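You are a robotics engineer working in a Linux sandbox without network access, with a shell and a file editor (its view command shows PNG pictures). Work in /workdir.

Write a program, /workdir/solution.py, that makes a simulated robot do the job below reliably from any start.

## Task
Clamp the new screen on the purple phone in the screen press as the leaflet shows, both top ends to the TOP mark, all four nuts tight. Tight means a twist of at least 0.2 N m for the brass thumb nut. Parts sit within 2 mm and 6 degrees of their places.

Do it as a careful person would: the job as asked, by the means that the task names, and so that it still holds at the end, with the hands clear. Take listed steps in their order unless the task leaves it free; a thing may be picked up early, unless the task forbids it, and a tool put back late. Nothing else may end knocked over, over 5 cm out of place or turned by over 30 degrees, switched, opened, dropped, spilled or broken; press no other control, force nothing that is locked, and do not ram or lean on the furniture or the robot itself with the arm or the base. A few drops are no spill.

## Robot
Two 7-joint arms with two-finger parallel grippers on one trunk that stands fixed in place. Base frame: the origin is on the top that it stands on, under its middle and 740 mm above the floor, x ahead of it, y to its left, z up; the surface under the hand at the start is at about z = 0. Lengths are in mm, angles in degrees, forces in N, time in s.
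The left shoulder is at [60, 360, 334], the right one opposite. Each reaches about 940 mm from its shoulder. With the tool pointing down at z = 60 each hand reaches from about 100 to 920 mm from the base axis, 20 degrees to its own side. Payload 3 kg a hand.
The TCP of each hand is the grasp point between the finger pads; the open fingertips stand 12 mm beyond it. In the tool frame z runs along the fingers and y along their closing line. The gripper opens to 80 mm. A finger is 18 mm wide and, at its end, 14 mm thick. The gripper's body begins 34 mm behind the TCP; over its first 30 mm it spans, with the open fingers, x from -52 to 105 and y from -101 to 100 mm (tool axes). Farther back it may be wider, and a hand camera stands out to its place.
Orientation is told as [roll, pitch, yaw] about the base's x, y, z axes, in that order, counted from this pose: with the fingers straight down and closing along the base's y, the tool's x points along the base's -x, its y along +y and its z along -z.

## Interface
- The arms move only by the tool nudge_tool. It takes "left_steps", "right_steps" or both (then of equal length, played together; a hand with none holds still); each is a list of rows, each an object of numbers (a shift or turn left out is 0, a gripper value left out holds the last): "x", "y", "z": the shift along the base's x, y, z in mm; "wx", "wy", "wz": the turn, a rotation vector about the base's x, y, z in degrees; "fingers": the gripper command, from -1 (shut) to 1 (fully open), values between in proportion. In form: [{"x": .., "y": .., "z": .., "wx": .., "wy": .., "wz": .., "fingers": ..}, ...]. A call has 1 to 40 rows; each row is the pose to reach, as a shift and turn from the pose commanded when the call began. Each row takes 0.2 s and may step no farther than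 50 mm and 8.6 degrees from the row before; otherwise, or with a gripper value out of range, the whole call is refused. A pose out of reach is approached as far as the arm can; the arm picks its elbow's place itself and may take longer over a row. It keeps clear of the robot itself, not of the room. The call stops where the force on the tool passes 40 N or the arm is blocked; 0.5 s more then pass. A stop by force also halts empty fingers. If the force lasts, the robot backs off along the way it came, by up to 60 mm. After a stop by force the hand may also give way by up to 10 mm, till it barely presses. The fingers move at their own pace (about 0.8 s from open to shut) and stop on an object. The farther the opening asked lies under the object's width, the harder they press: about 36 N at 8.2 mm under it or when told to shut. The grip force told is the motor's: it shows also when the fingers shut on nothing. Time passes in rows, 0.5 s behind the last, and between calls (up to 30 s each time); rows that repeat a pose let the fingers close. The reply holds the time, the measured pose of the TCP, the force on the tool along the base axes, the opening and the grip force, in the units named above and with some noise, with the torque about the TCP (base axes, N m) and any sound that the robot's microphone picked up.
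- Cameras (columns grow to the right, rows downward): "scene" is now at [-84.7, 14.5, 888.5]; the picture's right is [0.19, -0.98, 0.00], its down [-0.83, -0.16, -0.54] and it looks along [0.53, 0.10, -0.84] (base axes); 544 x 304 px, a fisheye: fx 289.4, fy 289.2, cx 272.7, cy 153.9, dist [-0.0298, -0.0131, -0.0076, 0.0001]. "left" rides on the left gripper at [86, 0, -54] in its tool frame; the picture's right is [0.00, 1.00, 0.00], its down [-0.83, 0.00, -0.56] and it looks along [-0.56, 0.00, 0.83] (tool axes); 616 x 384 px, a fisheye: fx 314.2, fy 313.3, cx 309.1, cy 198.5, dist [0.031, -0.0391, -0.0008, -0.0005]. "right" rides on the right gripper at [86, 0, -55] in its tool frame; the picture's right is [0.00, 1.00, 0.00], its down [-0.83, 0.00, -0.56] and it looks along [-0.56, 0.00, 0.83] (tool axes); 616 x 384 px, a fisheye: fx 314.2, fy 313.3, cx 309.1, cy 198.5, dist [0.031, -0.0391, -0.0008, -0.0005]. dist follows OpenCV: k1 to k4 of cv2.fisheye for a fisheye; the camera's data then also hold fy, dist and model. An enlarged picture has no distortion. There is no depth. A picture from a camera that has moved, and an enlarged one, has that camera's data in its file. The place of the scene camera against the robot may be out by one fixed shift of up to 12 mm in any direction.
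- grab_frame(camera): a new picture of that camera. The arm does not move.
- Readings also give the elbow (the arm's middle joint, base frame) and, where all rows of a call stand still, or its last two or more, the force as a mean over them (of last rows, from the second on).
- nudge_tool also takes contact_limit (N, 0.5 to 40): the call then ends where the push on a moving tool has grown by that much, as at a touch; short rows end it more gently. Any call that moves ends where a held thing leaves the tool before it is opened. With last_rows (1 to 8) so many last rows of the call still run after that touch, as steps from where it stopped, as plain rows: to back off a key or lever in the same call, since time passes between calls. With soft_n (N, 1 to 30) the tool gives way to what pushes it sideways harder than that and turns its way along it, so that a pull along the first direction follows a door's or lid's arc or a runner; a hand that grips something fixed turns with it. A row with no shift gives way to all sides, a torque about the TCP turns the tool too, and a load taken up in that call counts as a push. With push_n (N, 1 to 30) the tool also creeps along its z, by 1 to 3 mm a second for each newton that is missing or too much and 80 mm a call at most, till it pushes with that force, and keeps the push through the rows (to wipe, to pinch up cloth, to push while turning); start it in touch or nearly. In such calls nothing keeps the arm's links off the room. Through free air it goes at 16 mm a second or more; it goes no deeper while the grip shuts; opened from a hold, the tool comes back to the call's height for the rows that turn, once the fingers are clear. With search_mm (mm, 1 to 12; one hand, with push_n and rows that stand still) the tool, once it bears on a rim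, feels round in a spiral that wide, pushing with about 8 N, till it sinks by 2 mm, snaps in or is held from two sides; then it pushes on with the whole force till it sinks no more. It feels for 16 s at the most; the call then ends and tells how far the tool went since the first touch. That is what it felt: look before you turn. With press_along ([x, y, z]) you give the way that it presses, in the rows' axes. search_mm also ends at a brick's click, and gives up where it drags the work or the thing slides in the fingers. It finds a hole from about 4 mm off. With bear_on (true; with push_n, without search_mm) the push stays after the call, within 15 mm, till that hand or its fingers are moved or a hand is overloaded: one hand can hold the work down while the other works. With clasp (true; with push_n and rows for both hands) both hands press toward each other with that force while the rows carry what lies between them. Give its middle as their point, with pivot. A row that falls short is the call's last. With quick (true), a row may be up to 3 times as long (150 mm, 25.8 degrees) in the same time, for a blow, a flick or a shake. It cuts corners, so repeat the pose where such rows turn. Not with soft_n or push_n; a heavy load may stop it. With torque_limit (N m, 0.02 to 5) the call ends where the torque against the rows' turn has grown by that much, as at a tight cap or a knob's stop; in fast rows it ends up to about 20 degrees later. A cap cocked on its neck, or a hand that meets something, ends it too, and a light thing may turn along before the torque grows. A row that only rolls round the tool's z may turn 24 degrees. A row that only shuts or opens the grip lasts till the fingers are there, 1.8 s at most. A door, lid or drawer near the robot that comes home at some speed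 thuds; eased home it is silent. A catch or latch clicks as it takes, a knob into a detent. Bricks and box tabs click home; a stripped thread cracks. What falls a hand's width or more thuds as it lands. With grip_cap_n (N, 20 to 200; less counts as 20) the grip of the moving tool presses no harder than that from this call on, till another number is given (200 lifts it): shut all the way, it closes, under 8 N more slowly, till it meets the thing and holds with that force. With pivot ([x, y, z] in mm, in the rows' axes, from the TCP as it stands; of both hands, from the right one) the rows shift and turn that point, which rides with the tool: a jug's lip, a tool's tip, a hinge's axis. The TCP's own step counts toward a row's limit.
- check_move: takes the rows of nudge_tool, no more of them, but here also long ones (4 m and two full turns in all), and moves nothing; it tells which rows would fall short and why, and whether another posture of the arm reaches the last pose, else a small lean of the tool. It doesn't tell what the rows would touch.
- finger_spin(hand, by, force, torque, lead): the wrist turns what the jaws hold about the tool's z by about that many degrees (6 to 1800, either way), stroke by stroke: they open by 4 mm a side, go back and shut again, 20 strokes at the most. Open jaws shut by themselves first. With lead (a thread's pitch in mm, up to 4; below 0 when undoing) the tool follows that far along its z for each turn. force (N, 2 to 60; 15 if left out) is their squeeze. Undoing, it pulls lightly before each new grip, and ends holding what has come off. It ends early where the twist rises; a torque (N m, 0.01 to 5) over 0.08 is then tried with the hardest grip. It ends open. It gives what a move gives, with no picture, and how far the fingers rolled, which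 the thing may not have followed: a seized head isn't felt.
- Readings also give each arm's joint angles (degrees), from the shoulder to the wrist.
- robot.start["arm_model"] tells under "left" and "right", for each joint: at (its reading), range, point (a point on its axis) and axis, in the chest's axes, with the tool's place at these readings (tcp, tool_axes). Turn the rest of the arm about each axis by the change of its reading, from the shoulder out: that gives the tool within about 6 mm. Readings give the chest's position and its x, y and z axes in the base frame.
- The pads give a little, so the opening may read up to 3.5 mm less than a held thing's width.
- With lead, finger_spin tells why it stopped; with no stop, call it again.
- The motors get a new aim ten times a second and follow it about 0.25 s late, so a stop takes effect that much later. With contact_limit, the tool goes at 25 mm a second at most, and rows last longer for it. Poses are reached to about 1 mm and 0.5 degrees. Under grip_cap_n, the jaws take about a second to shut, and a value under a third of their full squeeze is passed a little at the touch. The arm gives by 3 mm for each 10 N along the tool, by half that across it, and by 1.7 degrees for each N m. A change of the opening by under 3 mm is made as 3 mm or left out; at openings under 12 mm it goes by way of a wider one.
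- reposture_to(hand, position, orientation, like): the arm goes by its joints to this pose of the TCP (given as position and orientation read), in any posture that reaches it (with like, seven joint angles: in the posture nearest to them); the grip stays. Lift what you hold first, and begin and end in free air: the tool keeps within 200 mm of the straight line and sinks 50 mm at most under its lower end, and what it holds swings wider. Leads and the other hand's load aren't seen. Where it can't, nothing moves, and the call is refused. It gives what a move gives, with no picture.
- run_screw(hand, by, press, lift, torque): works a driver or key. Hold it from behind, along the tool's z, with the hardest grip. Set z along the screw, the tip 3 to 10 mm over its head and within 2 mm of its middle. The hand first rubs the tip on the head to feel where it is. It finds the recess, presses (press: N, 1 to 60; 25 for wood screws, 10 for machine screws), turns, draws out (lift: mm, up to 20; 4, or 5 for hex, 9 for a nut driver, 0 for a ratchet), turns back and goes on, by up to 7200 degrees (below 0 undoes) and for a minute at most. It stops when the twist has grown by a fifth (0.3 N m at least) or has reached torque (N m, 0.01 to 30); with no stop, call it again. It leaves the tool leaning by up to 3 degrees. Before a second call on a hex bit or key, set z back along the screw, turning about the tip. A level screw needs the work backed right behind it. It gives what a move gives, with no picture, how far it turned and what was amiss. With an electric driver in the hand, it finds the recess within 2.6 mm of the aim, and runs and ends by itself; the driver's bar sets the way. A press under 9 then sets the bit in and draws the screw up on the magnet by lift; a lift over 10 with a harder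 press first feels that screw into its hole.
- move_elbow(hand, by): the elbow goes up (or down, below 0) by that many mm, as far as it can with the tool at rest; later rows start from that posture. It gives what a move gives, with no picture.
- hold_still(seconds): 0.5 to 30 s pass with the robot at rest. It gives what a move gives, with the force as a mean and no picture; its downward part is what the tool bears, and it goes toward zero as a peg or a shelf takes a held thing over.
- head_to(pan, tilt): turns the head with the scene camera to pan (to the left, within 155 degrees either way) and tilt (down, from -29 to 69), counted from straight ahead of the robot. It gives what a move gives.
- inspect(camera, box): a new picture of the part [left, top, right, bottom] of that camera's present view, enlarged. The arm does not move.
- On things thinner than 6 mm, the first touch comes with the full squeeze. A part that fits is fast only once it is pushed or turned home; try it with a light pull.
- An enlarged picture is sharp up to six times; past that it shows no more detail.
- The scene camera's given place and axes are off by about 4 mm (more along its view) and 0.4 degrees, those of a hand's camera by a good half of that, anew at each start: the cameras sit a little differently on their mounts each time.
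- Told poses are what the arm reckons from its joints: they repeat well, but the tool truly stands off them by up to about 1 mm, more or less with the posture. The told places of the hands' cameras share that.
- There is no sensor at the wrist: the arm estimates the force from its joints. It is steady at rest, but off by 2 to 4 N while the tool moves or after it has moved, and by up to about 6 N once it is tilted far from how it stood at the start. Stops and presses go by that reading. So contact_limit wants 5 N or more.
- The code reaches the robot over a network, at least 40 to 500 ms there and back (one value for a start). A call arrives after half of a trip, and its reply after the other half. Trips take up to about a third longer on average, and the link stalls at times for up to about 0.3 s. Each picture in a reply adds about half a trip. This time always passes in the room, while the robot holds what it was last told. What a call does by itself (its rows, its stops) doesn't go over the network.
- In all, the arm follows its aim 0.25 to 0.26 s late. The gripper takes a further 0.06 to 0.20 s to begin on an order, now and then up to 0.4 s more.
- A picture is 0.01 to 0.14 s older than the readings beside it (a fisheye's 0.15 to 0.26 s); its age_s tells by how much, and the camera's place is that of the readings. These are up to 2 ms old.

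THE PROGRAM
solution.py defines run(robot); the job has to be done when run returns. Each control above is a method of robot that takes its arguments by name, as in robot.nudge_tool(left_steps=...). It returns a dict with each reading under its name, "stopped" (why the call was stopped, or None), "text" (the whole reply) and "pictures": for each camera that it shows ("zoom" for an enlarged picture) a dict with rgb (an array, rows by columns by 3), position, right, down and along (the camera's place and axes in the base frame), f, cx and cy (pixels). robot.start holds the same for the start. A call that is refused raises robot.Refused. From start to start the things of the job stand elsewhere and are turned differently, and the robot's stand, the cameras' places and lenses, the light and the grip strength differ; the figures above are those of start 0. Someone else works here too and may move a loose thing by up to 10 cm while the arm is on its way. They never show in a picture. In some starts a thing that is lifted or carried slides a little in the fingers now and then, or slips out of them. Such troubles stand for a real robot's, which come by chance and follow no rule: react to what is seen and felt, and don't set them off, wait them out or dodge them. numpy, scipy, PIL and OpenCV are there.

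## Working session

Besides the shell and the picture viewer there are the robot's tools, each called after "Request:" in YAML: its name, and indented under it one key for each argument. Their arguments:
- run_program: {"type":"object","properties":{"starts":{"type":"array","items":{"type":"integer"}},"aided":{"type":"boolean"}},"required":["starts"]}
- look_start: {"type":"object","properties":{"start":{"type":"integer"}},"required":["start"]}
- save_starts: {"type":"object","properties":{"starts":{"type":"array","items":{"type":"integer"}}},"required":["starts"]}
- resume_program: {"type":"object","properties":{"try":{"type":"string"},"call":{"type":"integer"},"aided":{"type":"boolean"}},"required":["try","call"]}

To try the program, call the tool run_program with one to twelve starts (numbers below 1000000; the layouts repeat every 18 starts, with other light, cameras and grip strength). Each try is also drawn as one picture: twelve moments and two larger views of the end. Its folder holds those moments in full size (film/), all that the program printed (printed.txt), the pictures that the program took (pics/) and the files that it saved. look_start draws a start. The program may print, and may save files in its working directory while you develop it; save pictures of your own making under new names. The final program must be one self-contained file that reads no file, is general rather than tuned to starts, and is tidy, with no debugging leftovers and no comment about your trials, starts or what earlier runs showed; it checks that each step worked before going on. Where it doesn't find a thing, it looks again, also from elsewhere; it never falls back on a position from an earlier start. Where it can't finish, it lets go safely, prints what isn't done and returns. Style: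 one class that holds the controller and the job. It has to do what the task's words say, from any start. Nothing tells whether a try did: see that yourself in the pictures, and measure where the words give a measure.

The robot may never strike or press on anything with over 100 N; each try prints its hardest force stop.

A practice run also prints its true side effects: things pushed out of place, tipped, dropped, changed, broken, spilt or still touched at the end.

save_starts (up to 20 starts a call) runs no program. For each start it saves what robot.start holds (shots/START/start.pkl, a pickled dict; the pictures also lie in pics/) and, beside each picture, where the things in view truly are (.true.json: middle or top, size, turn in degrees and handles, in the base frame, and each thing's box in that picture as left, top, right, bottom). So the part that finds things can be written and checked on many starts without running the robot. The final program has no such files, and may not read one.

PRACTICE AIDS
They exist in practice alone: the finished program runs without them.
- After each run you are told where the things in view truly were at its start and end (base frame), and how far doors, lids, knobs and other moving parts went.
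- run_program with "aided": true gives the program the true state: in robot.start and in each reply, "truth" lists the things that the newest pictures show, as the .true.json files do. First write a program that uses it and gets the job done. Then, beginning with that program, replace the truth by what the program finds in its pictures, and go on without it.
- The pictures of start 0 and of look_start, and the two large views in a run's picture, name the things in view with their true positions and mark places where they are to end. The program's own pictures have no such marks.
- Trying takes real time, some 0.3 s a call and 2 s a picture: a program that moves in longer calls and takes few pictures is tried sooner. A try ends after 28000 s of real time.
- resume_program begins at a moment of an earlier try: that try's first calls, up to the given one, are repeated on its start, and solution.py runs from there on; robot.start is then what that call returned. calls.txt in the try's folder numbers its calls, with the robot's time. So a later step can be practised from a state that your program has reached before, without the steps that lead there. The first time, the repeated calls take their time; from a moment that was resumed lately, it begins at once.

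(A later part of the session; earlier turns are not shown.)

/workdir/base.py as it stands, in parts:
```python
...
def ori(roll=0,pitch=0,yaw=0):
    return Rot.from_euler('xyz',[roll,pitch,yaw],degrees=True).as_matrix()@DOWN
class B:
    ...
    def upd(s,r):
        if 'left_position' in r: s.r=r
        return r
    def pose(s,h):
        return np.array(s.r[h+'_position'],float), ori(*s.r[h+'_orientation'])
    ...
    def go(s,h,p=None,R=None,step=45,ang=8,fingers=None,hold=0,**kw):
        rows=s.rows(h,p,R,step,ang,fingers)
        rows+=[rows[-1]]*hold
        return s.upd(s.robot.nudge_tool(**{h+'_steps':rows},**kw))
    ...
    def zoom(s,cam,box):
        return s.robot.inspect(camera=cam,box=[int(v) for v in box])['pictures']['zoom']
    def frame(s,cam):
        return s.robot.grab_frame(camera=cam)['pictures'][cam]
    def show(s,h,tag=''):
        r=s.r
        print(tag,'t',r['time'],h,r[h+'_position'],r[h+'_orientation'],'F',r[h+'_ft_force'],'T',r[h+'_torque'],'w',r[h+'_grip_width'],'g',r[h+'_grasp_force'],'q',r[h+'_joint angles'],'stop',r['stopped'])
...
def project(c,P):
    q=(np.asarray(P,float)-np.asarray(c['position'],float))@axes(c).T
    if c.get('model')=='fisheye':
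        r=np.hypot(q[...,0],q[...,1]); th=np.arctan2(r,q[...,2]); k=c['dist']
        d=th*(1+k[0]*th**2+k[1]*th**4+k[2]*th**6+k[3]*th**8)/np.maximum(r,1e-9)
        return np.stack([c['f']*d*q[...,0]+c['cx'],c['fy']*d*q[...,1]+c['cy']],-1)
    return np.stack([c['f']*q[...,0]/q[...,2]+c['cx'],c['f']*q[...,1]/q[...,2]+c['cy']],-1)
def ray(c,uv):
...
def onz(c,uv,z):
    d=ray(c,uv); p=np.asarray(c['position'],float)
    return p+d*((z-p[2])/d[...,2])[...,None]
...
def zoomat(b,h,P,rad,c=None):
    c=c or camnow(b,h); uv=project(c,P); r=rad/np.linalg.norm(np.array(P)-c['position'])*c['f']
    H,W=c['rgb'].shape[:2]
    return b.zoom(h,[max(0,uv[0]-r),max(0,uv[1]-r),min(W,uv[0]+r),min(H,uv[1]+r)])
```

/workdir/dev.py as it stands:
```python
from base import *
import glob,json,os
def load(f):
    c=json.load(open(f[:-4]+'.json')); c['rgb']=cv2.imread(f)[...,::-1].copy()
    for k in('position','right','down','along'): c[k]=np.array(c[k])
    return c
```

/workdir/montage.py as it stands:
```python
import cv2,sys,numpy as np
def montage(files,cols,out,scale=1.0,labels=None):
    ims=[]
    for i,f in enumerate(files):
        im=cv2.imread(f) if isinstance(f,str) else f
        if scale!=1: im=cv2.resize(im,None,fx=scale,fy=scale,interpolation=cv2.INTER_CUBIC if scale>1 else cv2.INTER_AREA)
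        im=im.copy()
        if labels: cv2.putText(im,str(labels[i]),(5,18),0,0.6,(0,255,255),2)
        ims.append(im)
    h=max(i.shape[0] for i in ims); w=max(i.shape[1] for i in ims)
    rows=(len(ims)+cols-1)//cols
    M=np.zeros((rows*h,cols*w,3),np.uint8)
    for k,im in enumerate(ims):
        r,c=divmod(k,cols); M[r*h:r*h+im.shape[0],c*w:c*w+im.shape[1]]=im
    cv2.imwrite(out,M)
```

```bash
cd /workdir; cut -c1-420 runs/006_start11/printed.txt | grep -v '^left_' | grep -v '^right_[je]'; python3 -c "
from montage import *
import glob
f=sorted(glob.glob('runs/006_start11/pics/*zoom.png'))
l=[x[-12:-9] for x in f]
montage(f,3,'v/m1.png',0.85,labels=l)
"
```

```text
 t 9.3 right [359.8, -130.1, 149.3] [0.4, 0.3, -0.1] F [-0.1, 1.2, -1.2] T [-0.23, -0.02, 0.05] w 25.9 g 0.1 q [9.8, -8.9, 29.6, 160.1, 10.5, 28.0, 30.0] stop None
 t 12.1 left [361.0, 117.3, 209.3] [1.0, -52.0, -91.2] F [0.6, -0.5, 2.4] T [0.35, 0.0, -0.1] w 80.1 g 0.1 q [90.6, -41.6, -66.2, 167.9, 51.8, 11.8, -117.4] stop stopped in row 6 (left hand): the arm was blocked; the commanded pose is now the measured one
 t 16.4 right [359.9, -129.7, 149.1] [0.1, -0.3, 90.0] F [-0.4, 0.2, -1.5] T [-0.1, -0.03, 0.11] w 25.9 g 0.1 q [20.1, -8.2, 18.6, 160.2, 6.3, 27.6, -57.0] stop None
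 t 19.5 right [359.9, -129.7, 149.1] [0.1, -0.3, 90.0] F [-0.3, 0.2, -1.4] T [-0.11, -0.01, 0.1] w 79.8 g 0.2 q [20.1, -8.2, 18.6, 160.2, 6.3, 27.6, -57.0] stop None
{'stopped': None, 'text': 'right hand would fall short: row 1, 2, 3 (row 1: joint 4 at its end (1 is at the shoulder); short by 106.0 mm and 0.0 degrees; no clear posture reaches the last pose from here)', 'right hand would fall short': 'row 1, 2, 3 (row 1: joint 4 at its end (1 is at the shoulder); short by 106.0 mm and 0.0 degrees; no clear posture reaches the last pose from here)', 'truth': [{'name': 'purple phone
 t 22.0 right [339.4, -150.3, 120.3] [-0.1, 0.1, 59.9] F [-1.3, 0.7, -1.5] T [0.0, -0.05, 0.17] w 79.8 g 0.0 q [16.7, -6.6, 22.0, 165.3, 6.6, 20.9, -27.5] stop None
 hold t 23.3 right [339.4, -150.2, 120.3] [-0.1, 0.1, 60.2] F [-1.4, 0.8, -1.4] T [-0.01, -0.05, 0.15] w 79.8 g 0.0 q [16.7, -6.6, 22.0, 165.3, 6.6, 21.0, -27.7] stop None
 t 24.1 right [340.3, -150.0, 120.1] [-0.1, 0.1, 59.6] F [-1.5, 0.3, -1.5] T [-0.05, -0.07, 0.18] w 79.8 g 0.0 q [16.6, -6.4, 22.0, 165.1, 6.4, 21.0, -27.2] stop None
 hold t 25.4 right [340.3, -150.0, 120.2] [-0.1, 0.1, 59.7] F [-1.4, 0.4, -1.4] T [-0.05, -0.06, 0.19] w 79.8 g 0.0 q [16.6, -6.4, 22.0, 165.1, 6.4, 21.0, -27.2] stop None
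 t 26.4 right [340.3, -150.0, 120.1] [-0.1, 0.1, 60.2] F [-1.2, 0.2, -1.1] T [0.0, -0.18, 0.2] w 79.8 g 0.1 q [16.6, -6.4, 21.9, 165.1, 6.4, 21.0, -27.7] stop None
 hold t 27.6 right [340.3, -150.0, 120.1] [-0.1, 0.1, 60.2] F [-1.3, 0.3, -1.1] T [-0.01, -0.19, 0.2] w 79.8 g 0.0 q [16.6, -6.4, 22.0, 165.1, 6.4, 21.0, -27.7] stop None
 t 28.5 right [340.3, -150.0, 120.1] [-0.1, 0.1, 60.2] F [-1.2, 0.4, -1.2] T [-0.02, -0.18, 0.2] w 79.8 g 0.0 q [16.6, -6.4, 22.0, 165.1, 6.4, 21.0, -27.7] stop None
 hold t 29.8 right [340.3, -150.0, 120.1] [-0.1, 0.1, 60.2] F [-1.2, 0.4, -1.1] T [-0.03, -0.18, 0.19] w 79.8 g 0.1 q [16.6, -6.4, 22.0, 165.1, 6.4, 21.0, -27.7] stop None
(0.3, 0, 0) t 30.7 right [340.3, -150.0, 120.1] [-0.1, 0.1, 60.2] F [-1.2, 0.4, -1.2] T [-0.02, -0.18, 0.2] w 79.8 g 0.0 q [16.6, -6.4, 22.0, 165.1, 6.4, 21.0, -27.7] stop None
(0, 0.3, 0) t 31.6 right [340.3, -150.0, 120.1] [-0.1, 0.1, 60.2] F [-1.3, 0.4, -1.2] T [-0.03, -0.2, 0.2] w 79.8 g 0.1 q [16.6, -6.4, 22.0, 165.1, 6.4, 21.0, -27.7] stop None
(0, 0, -0.3) t 32.8 right [340.2, -150.2, 119.3] [0.1, -0.1, 59.8] F [-0.6, 0.4, -1.2] T [0.08, -0.13, 0.11] w 79.8 g 0.0 q [16.8, -6.2, 21.8, 165.2, 7.1, 20.7, -28.0] stop None
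(-0.3, 0, 0) t 33.7 right [340.3, -150.2, 119.3] [0.1, -0.1, 59.8] F [-0.7, 0.4, -1.1] T [0.07, -0.13, 0.11] w 79.8 g 0.0 q [16.7, -6.2, 21.8, 165.2, 7.1, 20.7, -28.0] stop None
(1, 0, 0) t 34.7 right [340.3, -150.2, 119.3] [0.1, -0.1, 59.8] F [-0.6, 0.4, -1.2] T [0.08, -0.13, 0.1] w 79.8 g 0.0 q [16.7, -6.2, 21.8, 165.2, 7.1, 20.7, -28.0] stop None
(0, -1, 0) t 35.6 right [340.3, -150.2, 119.3] [0.1, -0.1, 59.8] F [-0.6, 0.4, -1.1] T [0.08, -0.12, 0.1] w 79.8 g 0.1 q [16.7, -6.2, 21.8, 165.2, 7.1, 20.7, -28.0] stop None
(0, 0, 0) t 36.5 right [340.3, -150.2, 119.3] [0.1, -0.1, 59.8] F [-0.5, 0.5, -1.1] T [0.08, -0.11, 0.11] w 79.8 g 0.0 q [16.7, -6.2, 21.8, 165.2, 7.1, 20.7, -28.0] stop None
(0, 0, -20) t 37.5 right [341.0, -150.5, 99.9] [0.1, -0.1, 59.8] F [0.0, -0.1, -1.6] T [-0.15, 0.01, 0.14] w 79.8 g 0.0 q [15.2, -1.5, 22.1, 165.0, 2.5, 16.3, -24.9] stop None
(0, 0, 20) t 38.4 right [340.8, -150.6, 119.8] [0.1, -0.2, 59.9] F [0.0, 0.8, -2.7] T [-0.1, 0.06, -0.1] w 79.8 g 0.0 q [16.5, -6.3, 21.9, 165.2, 7.2, 20.7, -28.3] stop None
 t 40.0 right [300.1, -170.2, 39.8] [-0.1, 0.4, 90.3] F [0.0, -0.1, -0.9] T [-0.11, -0.04, -0.01] w 0.0 g 19.6 q [27.9, 10.5, 2.0, 168.5, -31.3, 1.4, -29.1] stop None
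time: 41.9
right_position: [299.7, -169.7, 15.4]
right_orientation: [0.1, 0.3, 90.1]
right_ft_force: [-0.8, 1.2, -1.5]
right_torque: [-0.19, -0.13, 0.12]
right_grip_width: 0.0
right_grasp_force: 0.1
right joints allow a turn about the tool's z of: [220.0, -220.0]
chest position: [-0.1, 0.1, 334.2]
chest axes: [[1.0, 0.0, 0.0], [0.0, 1.0, 0.0], [0.0, 0.0, 1.0]]
head pan, tilt: [7.2, 63.4]
hardest press of base, trunk or arm so far: 75 N
stops so far: 2, the hardest at 40 N
stopped in row 7 (right hand): the force on the tool passed its limit at 40 N (the readings are from after the stop); the commanded pose is now the measured one
{'stopped': 'stopped in row 7 (right hand): the force on the tool passed its limit at 40 N (the readings are from after the stop); the commanded pose is now the measured one', 'time': 41.9, 'right_position': [299.7, -169.7, 15.4], 'right_orientation': [0.1, 0.3, 90.1], 'right_ft_force': [-0.8, 1.2, -1.5], 'right_torque': [-0.19, -0.13, 0.12], 'right_grip_width': 0.0, 'right_grasp_force': 0.1, 'right_joint angles': [3
 t 43.0 right [299.9, -169.5, 40.1] [0.1, 0.3, 90.1] F [-1.0, 1.8, -1.8] T [-0.26, -0.09, 0.03] w 0.0 g 0.1 q [26.6, 10.5, 3.2, 168.4, -31.7, 1.6, -28.7] stop None
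 t 47.5 right [300.7, -169.8, 15.3] [0.1, 0.3, 90.2] F [-0.5, 0.8, -1.7] T [-0.2, -0.07, -0.05] w 0.0 g 0.0 q [37.8, 17.5, -8.3, 166.1, -35.3, -3.9, -25.0] stop stopped in row 19 (right hand): the force on the tool changed by as much as was asked; the commanded pose now lies on the row's line, as far along as the tool got
 t 49.1 right [299.4, -170.2, 99.5] [0.1, 0.3, 90.1] F [-0.7, 1.1, -2.2] T [-0.01, -0.18, -0.08] w 0.0 g 0.0 q [17.1, -7.8, 25.3, 172.4, 12.1, 15.2, -59.7] stop None
```

View /workdir/v/m1.png

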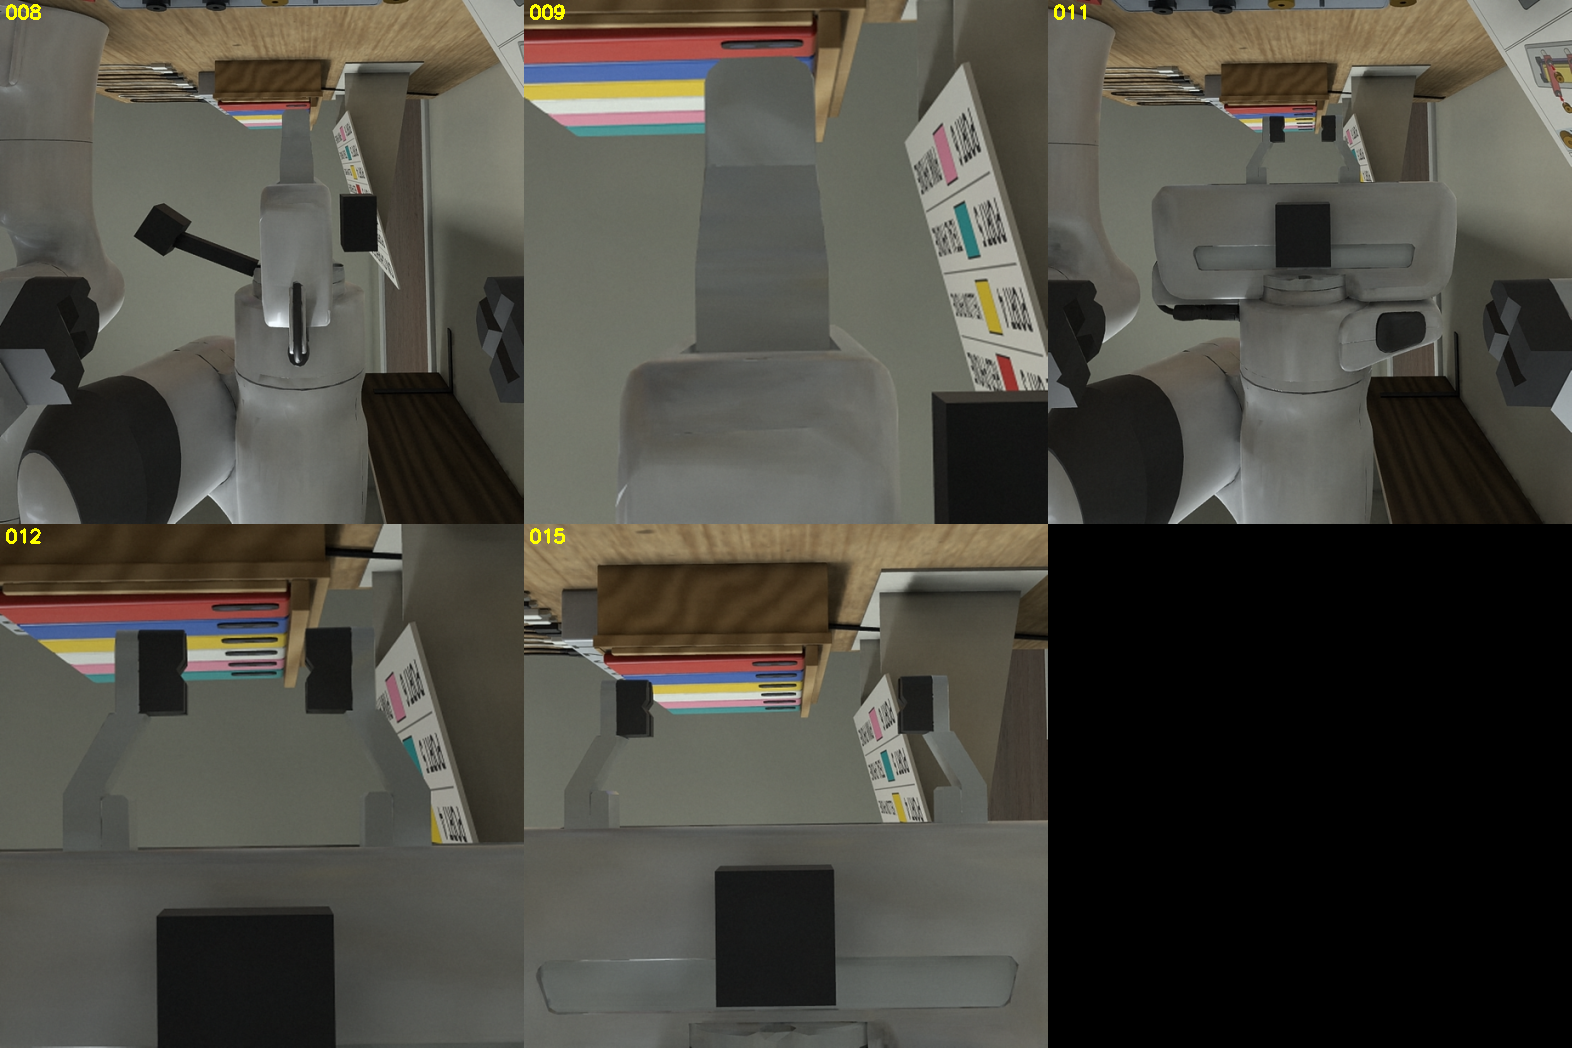

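```bash
cd /workdir
cat > main.py <<'E'
def run(robot):
    b=B(robot)
    b.go('left',[420,92,284]); b.go('left',[430,330,260]); b.show('left')
    b.go('right',[430,-400,260]); b.show('right')
    r=b.upd(robot.head_to(pan=0,tilt=62)); print(r['pictures'].keys())
    b.frame('scene')
    b.go('right',[380,-150,250],ori(0,0,70))
    b.go('right',[330,-100,250],ori(0,-10,160),hold=2); b.show('right'); b.frame('right')
    b.go('right',[300,-130,300],ori(0,-45,150),hold=2); b.show('right'); b.frame('right')
    b.go('right',[200,-50,200],ori(0,-10,100),hold=2); b.show('right'); b.frame('right')
    b.go('right',[330,50,300],ori(0,-40,90),hold=2); b.show('right'); b.frame('right')
    b.go('right',[430,-50,120],ori(0,-35,90),hold=2); b.show('right'); b.frame('right')
    zoomat(b,'right',[420,130,10],50)
    b.go('right',[330,-100,250],ori(0,0,60))
    b.upd(robot.head_to(pan=0,tilt=20));b.frame('scene')
    b.upd(robot.head_to(pan=50,tilt=40));b.frame('scene')
    b.upd(robot.head_to(pan=-50,tilt=50));b.frame('scene')
E
cat base.py main.py > solution.py
```

```text
(no output)
```

Request:
run_program:
  starts: [12]

```text
start 12: the program ran to its end; ended at 31 s after 24 calls; force stops 0; side effects: none; picture: runs/007_start12/film.png
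truly, at the start (base frame, mm): purple phone body middle [223.0, 270.0, 14.0], turned -88.0 degrees; replacement screen middle [308.0, 270.0, 11.0], turned -92.0 degrees; yellow pressure pad middle [393.0, 270.0, 8.0], turned -87.0 degrees; red clamp bar middle [253.0, -115.0, 8.0], turned -90.0 degrees; red clamp bar middle [35.0, -126.0, 5.0], turned 46.0 degrees; white stop sleeve middle [413.0, 167.0, 14.0], turned -23.0 degrees; white stop sleeve middle [419.0, 60.0, 14.0], turned -63.0 degrees; white stop sleeve middle [429.0, 1.0, 14.0], turned 44.0 degrees; thick washer middle [278.0, -230.0, 12.0], turned -90.0 degrees; white stop sleeve middle [434.0, -128.0, 14.0], turned 12.0 degrees; thick washer middle [278.0, -275.0, 12.0], turned -90.0 degrees; brass thumb nut middle [347.0, -109.0, 11.0], turned 28.0 degrees; brass thumb nut middle [422.0, -167.0, 11.0], turned 38.0 degrees; brass thumb nut middle [339.0, -299.0, 11.0], turned -57.0 degrees; brass thumb nut middle [436.0, -226.0, 11.0], turned -161.0 degrees; screen press leaflet middle [578.0, 156.0, 133.0], turned -92.0 degrees
truly, at the end (base frame, mm): purple phone body middle [223.0, 270.0, 14.0], turned -88.0 degrees; replacement screen middle [308.0, 270.0, 11.0], turned -92.0 degrees; yellow pressure pad middle [393.0, 270.0, 8.0], turned -87.0 degrees; red clamp bar middle [253.0, -115.0, 8.0], turned -90.0 degrees; red clamp bar middle [35.0, -126.0, 5.0], turned 46.0 degrees; white stop sleeve middle [413.0, 167.0, 14.0], turned -23.0 degrees; thick washer middle [218.0, -230.0, 12.0], turned -90.0 degrees; white stop sleeve middle [419.0, 60.0, 14.0], turned -63.0 degrees; thick washer middle [218.0, -275.0, 12.0], turned -90.0 degrees; white stop sleeve middle [429.0, 1.0, 14.0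], turned 44.0 degrees; thick washer middle [278.0, -230.0, 12.0], turned -90.0 degrees; white stop sleeve middle [434.0, -128.0, 14.0], turned 12.0 degrees; thick washer middle [278.0, -275.0, 12.0], turned -90.0 degrees; brass thumb nut middle [347.0, -109.0, 11.0], turned 28.0 degrees; brass thumb nut middle [422.0, -167.0, 11.0], turned 38.0 degrees; brass thumb nut middle [339.0, -299.0, 11.0], turned -57.0 degrees
 t 3.6 left [429.8, 329.3, 259.6] [-0.1, 0.0, 0.1] F [-0.3, -0.6, 0.5] T [0.02, -0.06, -0.1] w 80.0 g 0.1 q [15.8, -26.0, -11.5, 156.2, -6.5, 49.5, 9.8] stop None
 t 4.7 right [429.5, -400.9, 259.8] [-0.1, -0.2, 0.0] F [0.3, -0.8, 1.9] T [0.01, 0.06, -0.1] w 80.0 g 0.1 q [-8.6, -25.5, 2.4, 156.3, 1.3, 49.0, -7.3] stop None
dict_keys([])
 t 12.4 right [329.9, -99.5, 250.1] [0.1, -9.9, 160.1] F [-0.3, 0.3, 0.7] T [-0.11, -0.23, -0.12] w 80.0 g 0.0 q [43.0, -20.9, -2.3, 152.9, 9.7, 53.4, -125.4] stop None
 t 14.7 right [300.8, -129.9, 300.6] [0.0, -44.8, 149.9] F [-1.0, -2.4, 0.9] T [-0.17, -0.19, -0.27] w 80.0 g 0.1 q [42.3, -21.3, -17.5, 147.6, 30.6, 81.3, -135.1] stop None
 t 17.6 right [199.3, -50.8, 199.8] [0.0, -10.1, 99.9] F [0.7, -1.0, 2.2] T [-0.08, -0.1, -0.09] w 80.0 g 0.0 q [42.2, -29.3, 28.0, 169.1, 35.3, 33.4, -61.0] stop None
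 t 19.9 right [330.2, 50.5, 300.1] [0.0, -40.0, 90.4] F [1.3, -1.6, 0.6] T [-0.15, -0.04, -0.02] w 80.0 g 0.0 q [48.5, -15.7, 7.4, 148.8, 64.6, 25.7, -88.9] stop None
 t 22.4 right [429.7, -50.3, 119.1] [-0.2, -35.0, 89.8] F [1.2, -1.3, 0.8] T [-0.25, 0.08, 0.0] w 80.0 g 0.0 q [40.8, 10.8, -2.6, 143.0, 85.1, 27.1, -130.1] stop None
```

```bash
cd /workdir; python3 -c "
from montage import *
import glob
f=sorted(x for x in glob.glob('runs/007_start12/pics/*.png') if '000_' not in x)
l=[x.split('/')[-1] for x in f]; print(l)
z=[x for x in f if 'zoom' in x]
f=[x if 'zoom' not in x else cv2.resize(cv2.imread(x),(384,384)) for x in f]
montage(f,3,'v/m1.png',1,labels=l)
"
```

```text
['006_scene.png', '010_right.png', '012_right.png', '015_right.png', '017_right.png', '019_right.png', '020_zoom.png', '024_scene.png', '026_scene.png', '028_scene.png']
```

View /workdir/v/m1.png

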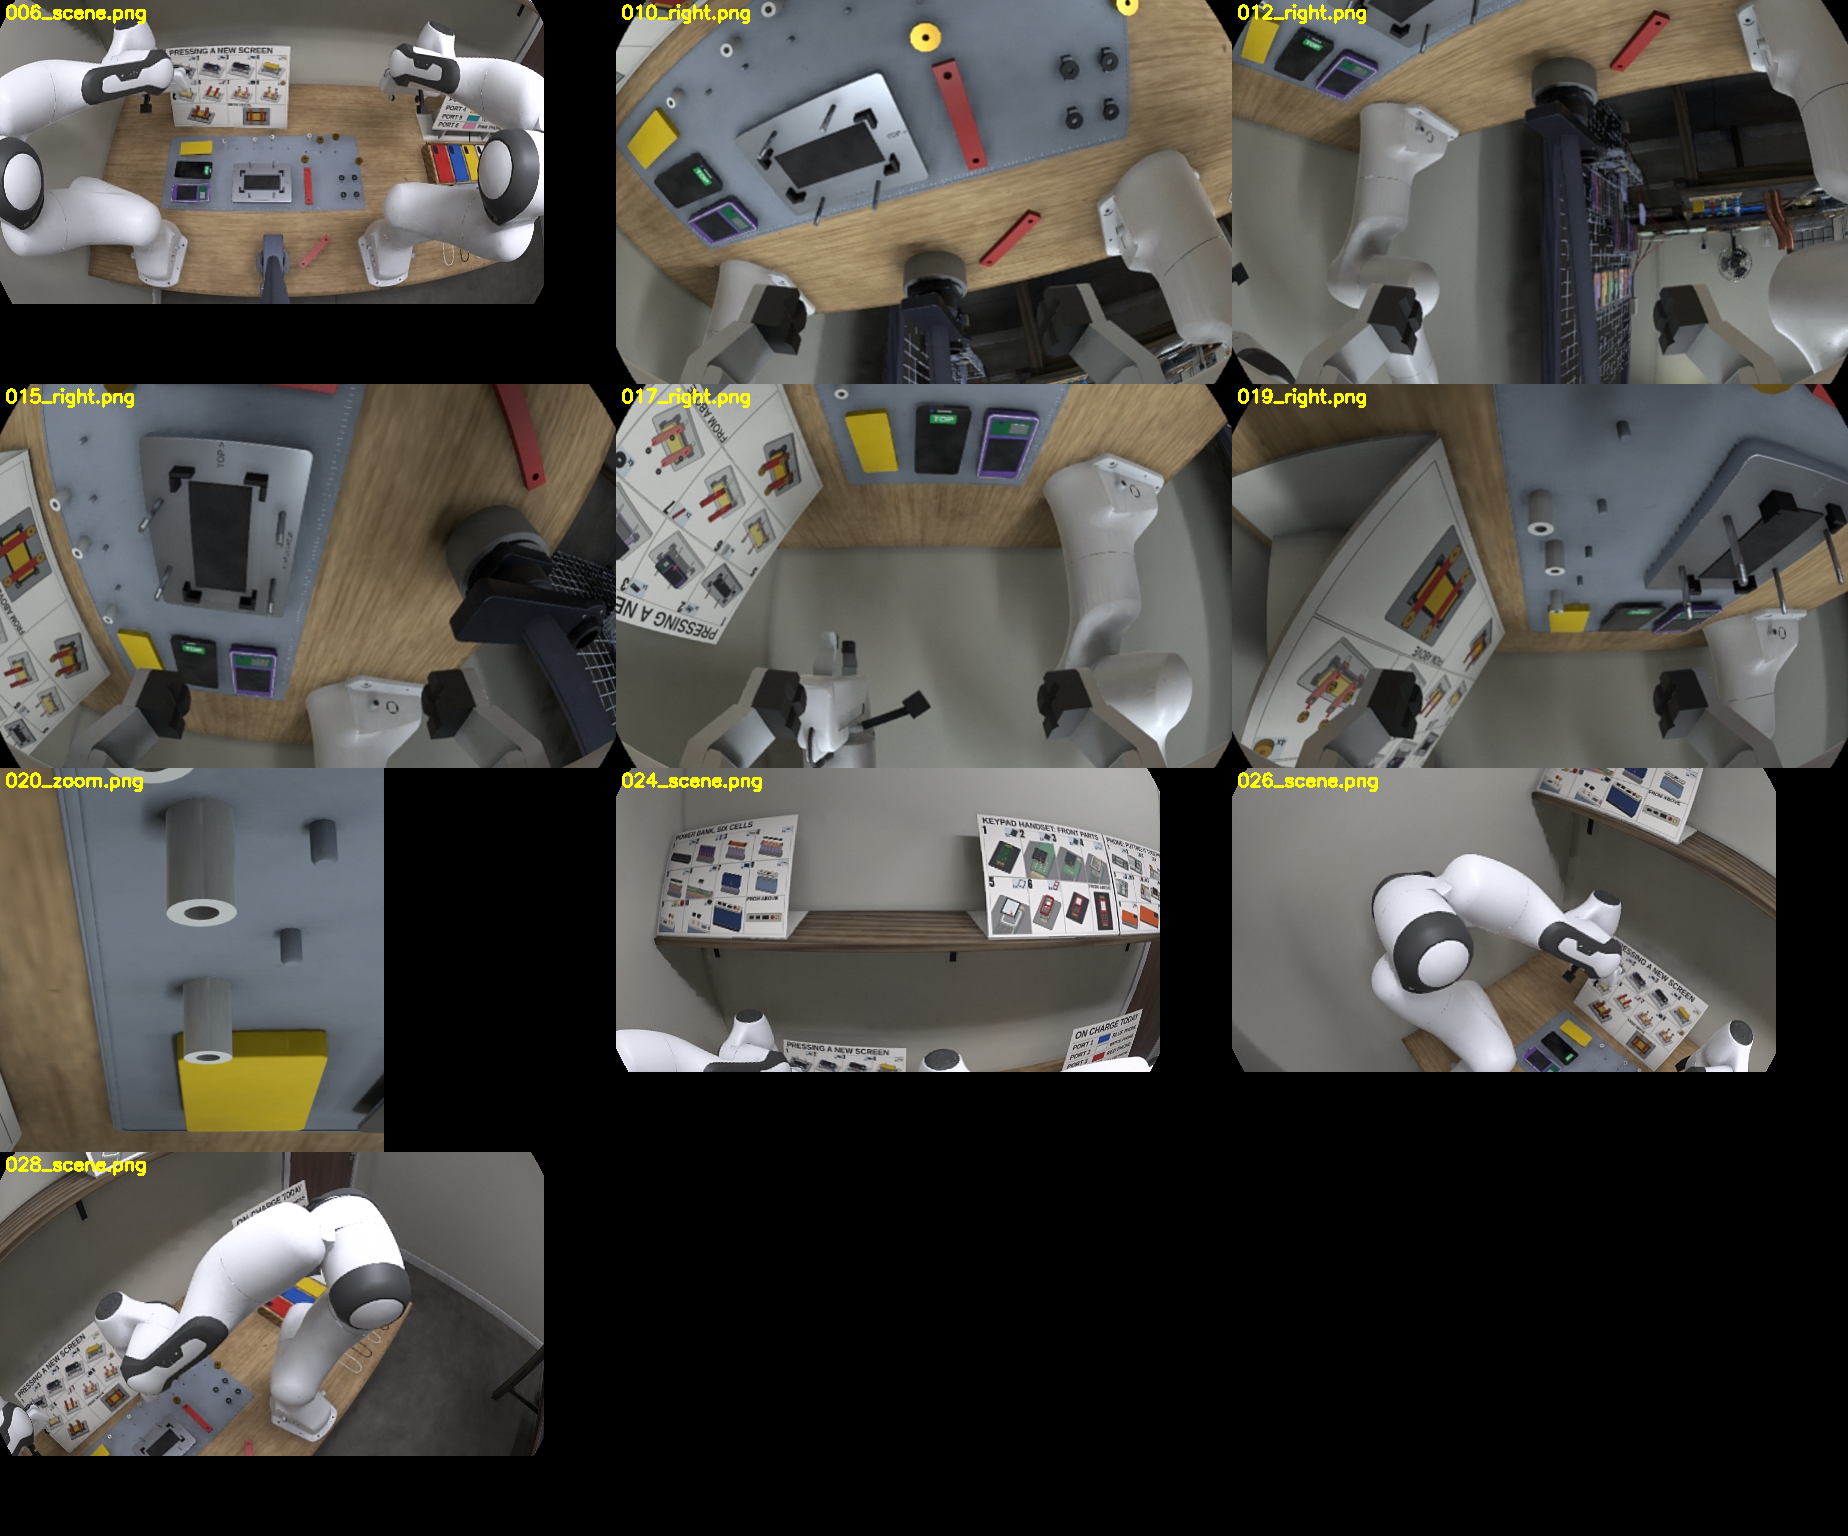

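```bash
cd /workdir; cat > t1.py <<'E'
from dev import *
np.set_printoptions(suppress=True,precision=1,linewidth=150)
D='runs/007_start12/pics/'
C={k:load(glob.glob(D+k+'*.png')[0]) for k in ['006','010','012','015','017','019','020','024','026','028']}
def tri(*o):
    A=0;b=0
    for i,uv in o:
        d=ray(C[i],uv); M=np.eye(3)-np.outer(d,d); A=A+M; b=b+M@C[i]['position']
    P=np.linalg.solve(A,b)
    return P,[round(float(np.linalg.norm(project(C[i],P)-uv)),1) for i,uv in o]
print('plate tip',tri(('006',(273,236)),('015',(453,228)),('012',(327,112))))
print('disc',onz(C['012'],[[300,75],[364,75],[332,57]],0))
def onplane(c,uv,ax,v):
    d=ray(c,uv); p=c['position']; return p+d*((v-p[ax])/d[...,ax])[...,None]
print('column 015',onplane(C['015'],[[520,262],[578,370],[560,262],[616,320]],1,0))
print('column 012',onplane(C['012'],[[312,130],[347,130],[308,380],[365,380]],0,-30))
print('leaflet foot',onz(C['006'],[[174,126],[288,128]],0))
print('leaflet corners',tri(('006',(174,126)),('017',(206,104))),tri(('006',(288,128)),('019',(207,54))),tri(('006',(290,46)),('024',(290,278))))
print('wall',onz(C['017'],[[180,163],[440,163]],0))
print('table far',onz(C['006'],[[320,86],[122,86],[88,275]],0))
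print('rack',onz(C['006'],[[435,185],[422,143],[420,138]],0))
print('peg',onz(C['020'],np.array([[322,822-768],[290,930-768]])*616/384,3))
c=C['020']
for z in(9,10,11,12,13): print(z,onz(c,np.array([[325,860-768],[291,961-768]])*616/384,z))
print('shelf',tri(('024',(41,171)),('026',(301,27))))
im=cv2.imread(D+'020_zoom.png'); 
import pickle
V=load('runs/005_start11/pics/025_zoom.png'); print(onz(V,[[136,565]],3))
E
python3 t1.py
```

```text
plate tip (array([75.2, -6.9, 99.4]), [2.3, 15.5, 12.7])
disc [[ 29.5  43.6   0. ]
 [-17.7 -44.7   0. ]
 [ 48.  -21.3   0. ]]
column 015 [[ 28.7   0.  129.2]
 [  1.5   0.  225.7]
 [-27.5   0.  128.3]
 [-93.3   0.  197.3]]
column 012 [[-30.   56.1  70.3]
 [-30.   -6.1  83.3]
 [-30.   63.2 473.3]
 [-30.  -30.6 457.1]]
leaflet foot [[502.7 378.3  -0. ]
 [488.6 -55.7   0. ]]
leaflet corners (array([499.8, 376.8,   3.6]), [0.1, 0.3]) (array([478.7, -55.5,   9.3]), [0.9, 7.1]) (array([655.6, -57.7, 248.3]), [0.1, 0.1])
wall [[650.2 639.9   0. ]
 [  1.2 633.7   0. ]]
table far [[ 696.7 -193.4    0. ]
 [ 736.1  694.3    0. ]
 [ -97.9  644.6    0. ]]
rack [[ 251.  -601.2   -0. ]
 [ 430.3 -587.1    0. ]
 [ 453.1 -583.9   -0. ]]
peg [[394.   62.6   3. ]
 [394.  124.4   3. ]]
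9 [[392.8  68.8   9. ]
 [393.1 131.8   9. ]]
10 [[393.1  66.7  10. ]
 [393.5 129.1  10. ]]
11 [[393.5  64.6  11. ]
 [393.8 126.4  11. ]]
12 [[393.8  62.5  12. ]
 [394.2 123.7  12. ]]
13 [[394.2  60.4  13. ]
 [394.5 121.   13. ]]
shelf (array([508.5, 668.2, 694.3]), [0.1, 0.1])
[[392.4  61.8   3. ]]
```

```bash
cd /workdir
cat > main.py <<'E'
def run(robot):
    b=B(robot)
    log=[]
    def go(h,p,yaw=None,**k):
        p0,R0=b.pose(h)
        if yaw is not None:
            y0=Y[h]
            while abs(yaw-y0)>120:
                y0+=np.sign(yaw-y0)*100; b.go(h,(p0+np.array(p))/2,ori(0,0,y0)); 
            Y[h]=yaw
        r=b.go(h,p,None if yaw is None else ori(0,0,yaw),**k)
        if r['stopped'] or np.linalg.norm(b.pose(h)[0]-p)>3: b.show(h,'!!'+str(p))
    Y={'left':0,'right':0}
    for h,s in(('right',-1),('left',1)):
        p,_=b.pose(h)
        if p[0]>400: go(h,[400,p[1],p[2]])
        go(h,[380,380*s,540],0)
    b.upd(robot.head_to(pan=0,tilt=66))
    c=b.frame('scene')
    T={}
    for y in(200,-220):
        uv=project(c,[290,y,0]); r=robot.inspect(camera='scene',box=[uv[0]-88,uv[1]-88,uv[0]+88,uv[1]+88])
        for t in r['truth']: T[tuple(t['centre'])]=t
    T=list(T.values()); json.dump(T,open('truth.json','w'))
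    ph=[t for t in T if 'phone' in t['name']][0]['centre']
    C=np.array([ph[0]+40,ph[1]-235,14.5])
    def look(h,P,yaw,z,rad,name):
        go(h,[P[0],P[1],z],yaw,hold=1); zoomat(b,h,P,rad); print('PIC',name,h,list(map(float,P)))
    todo={'left':[],'right':[]}; cnt={}
    for t in sorted(T,key=lambda t:-t['tilt']):
        k=t['name'].split()[-1]
        if k=='leaflet': continue
        cnt[k]=cnt.get(k,0)+1
        if cnt[k]>(2 if k in('sleeve','nut','bar') else 1): continue
        x,y,z=t['centre']; r=np.hypot(x-60,y+360)
        if x<110: continue
        todo['right' if 330<r<740 else 'left'].append((k,t))
    for h,s in(('right',-1),('left',1)):
        go(h,[380,150*s,260],0)
        for yaw in ((-20,60,140) if h=='right' else (0,-130)):
            look(h,C,yaw,140,115,'press')
        for k,t in todo[h]:
            x,y,z=t['centre']
            yaw=(90 if k in('body','screen','pad') or x<250 else 20) if h=='right' else (-140 if y<-50 and x<400 else 0)
            big=k in('body','screen','pad','bar')
            look(h,t['centre'],yaw,125 if big else 105,85 if big else 40,k)
        go(h,[380,100*s,260],0); go(h,[380,380*s,540],0)
E
cat base.py main.py > solution.py
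```

```text
(no output)
```

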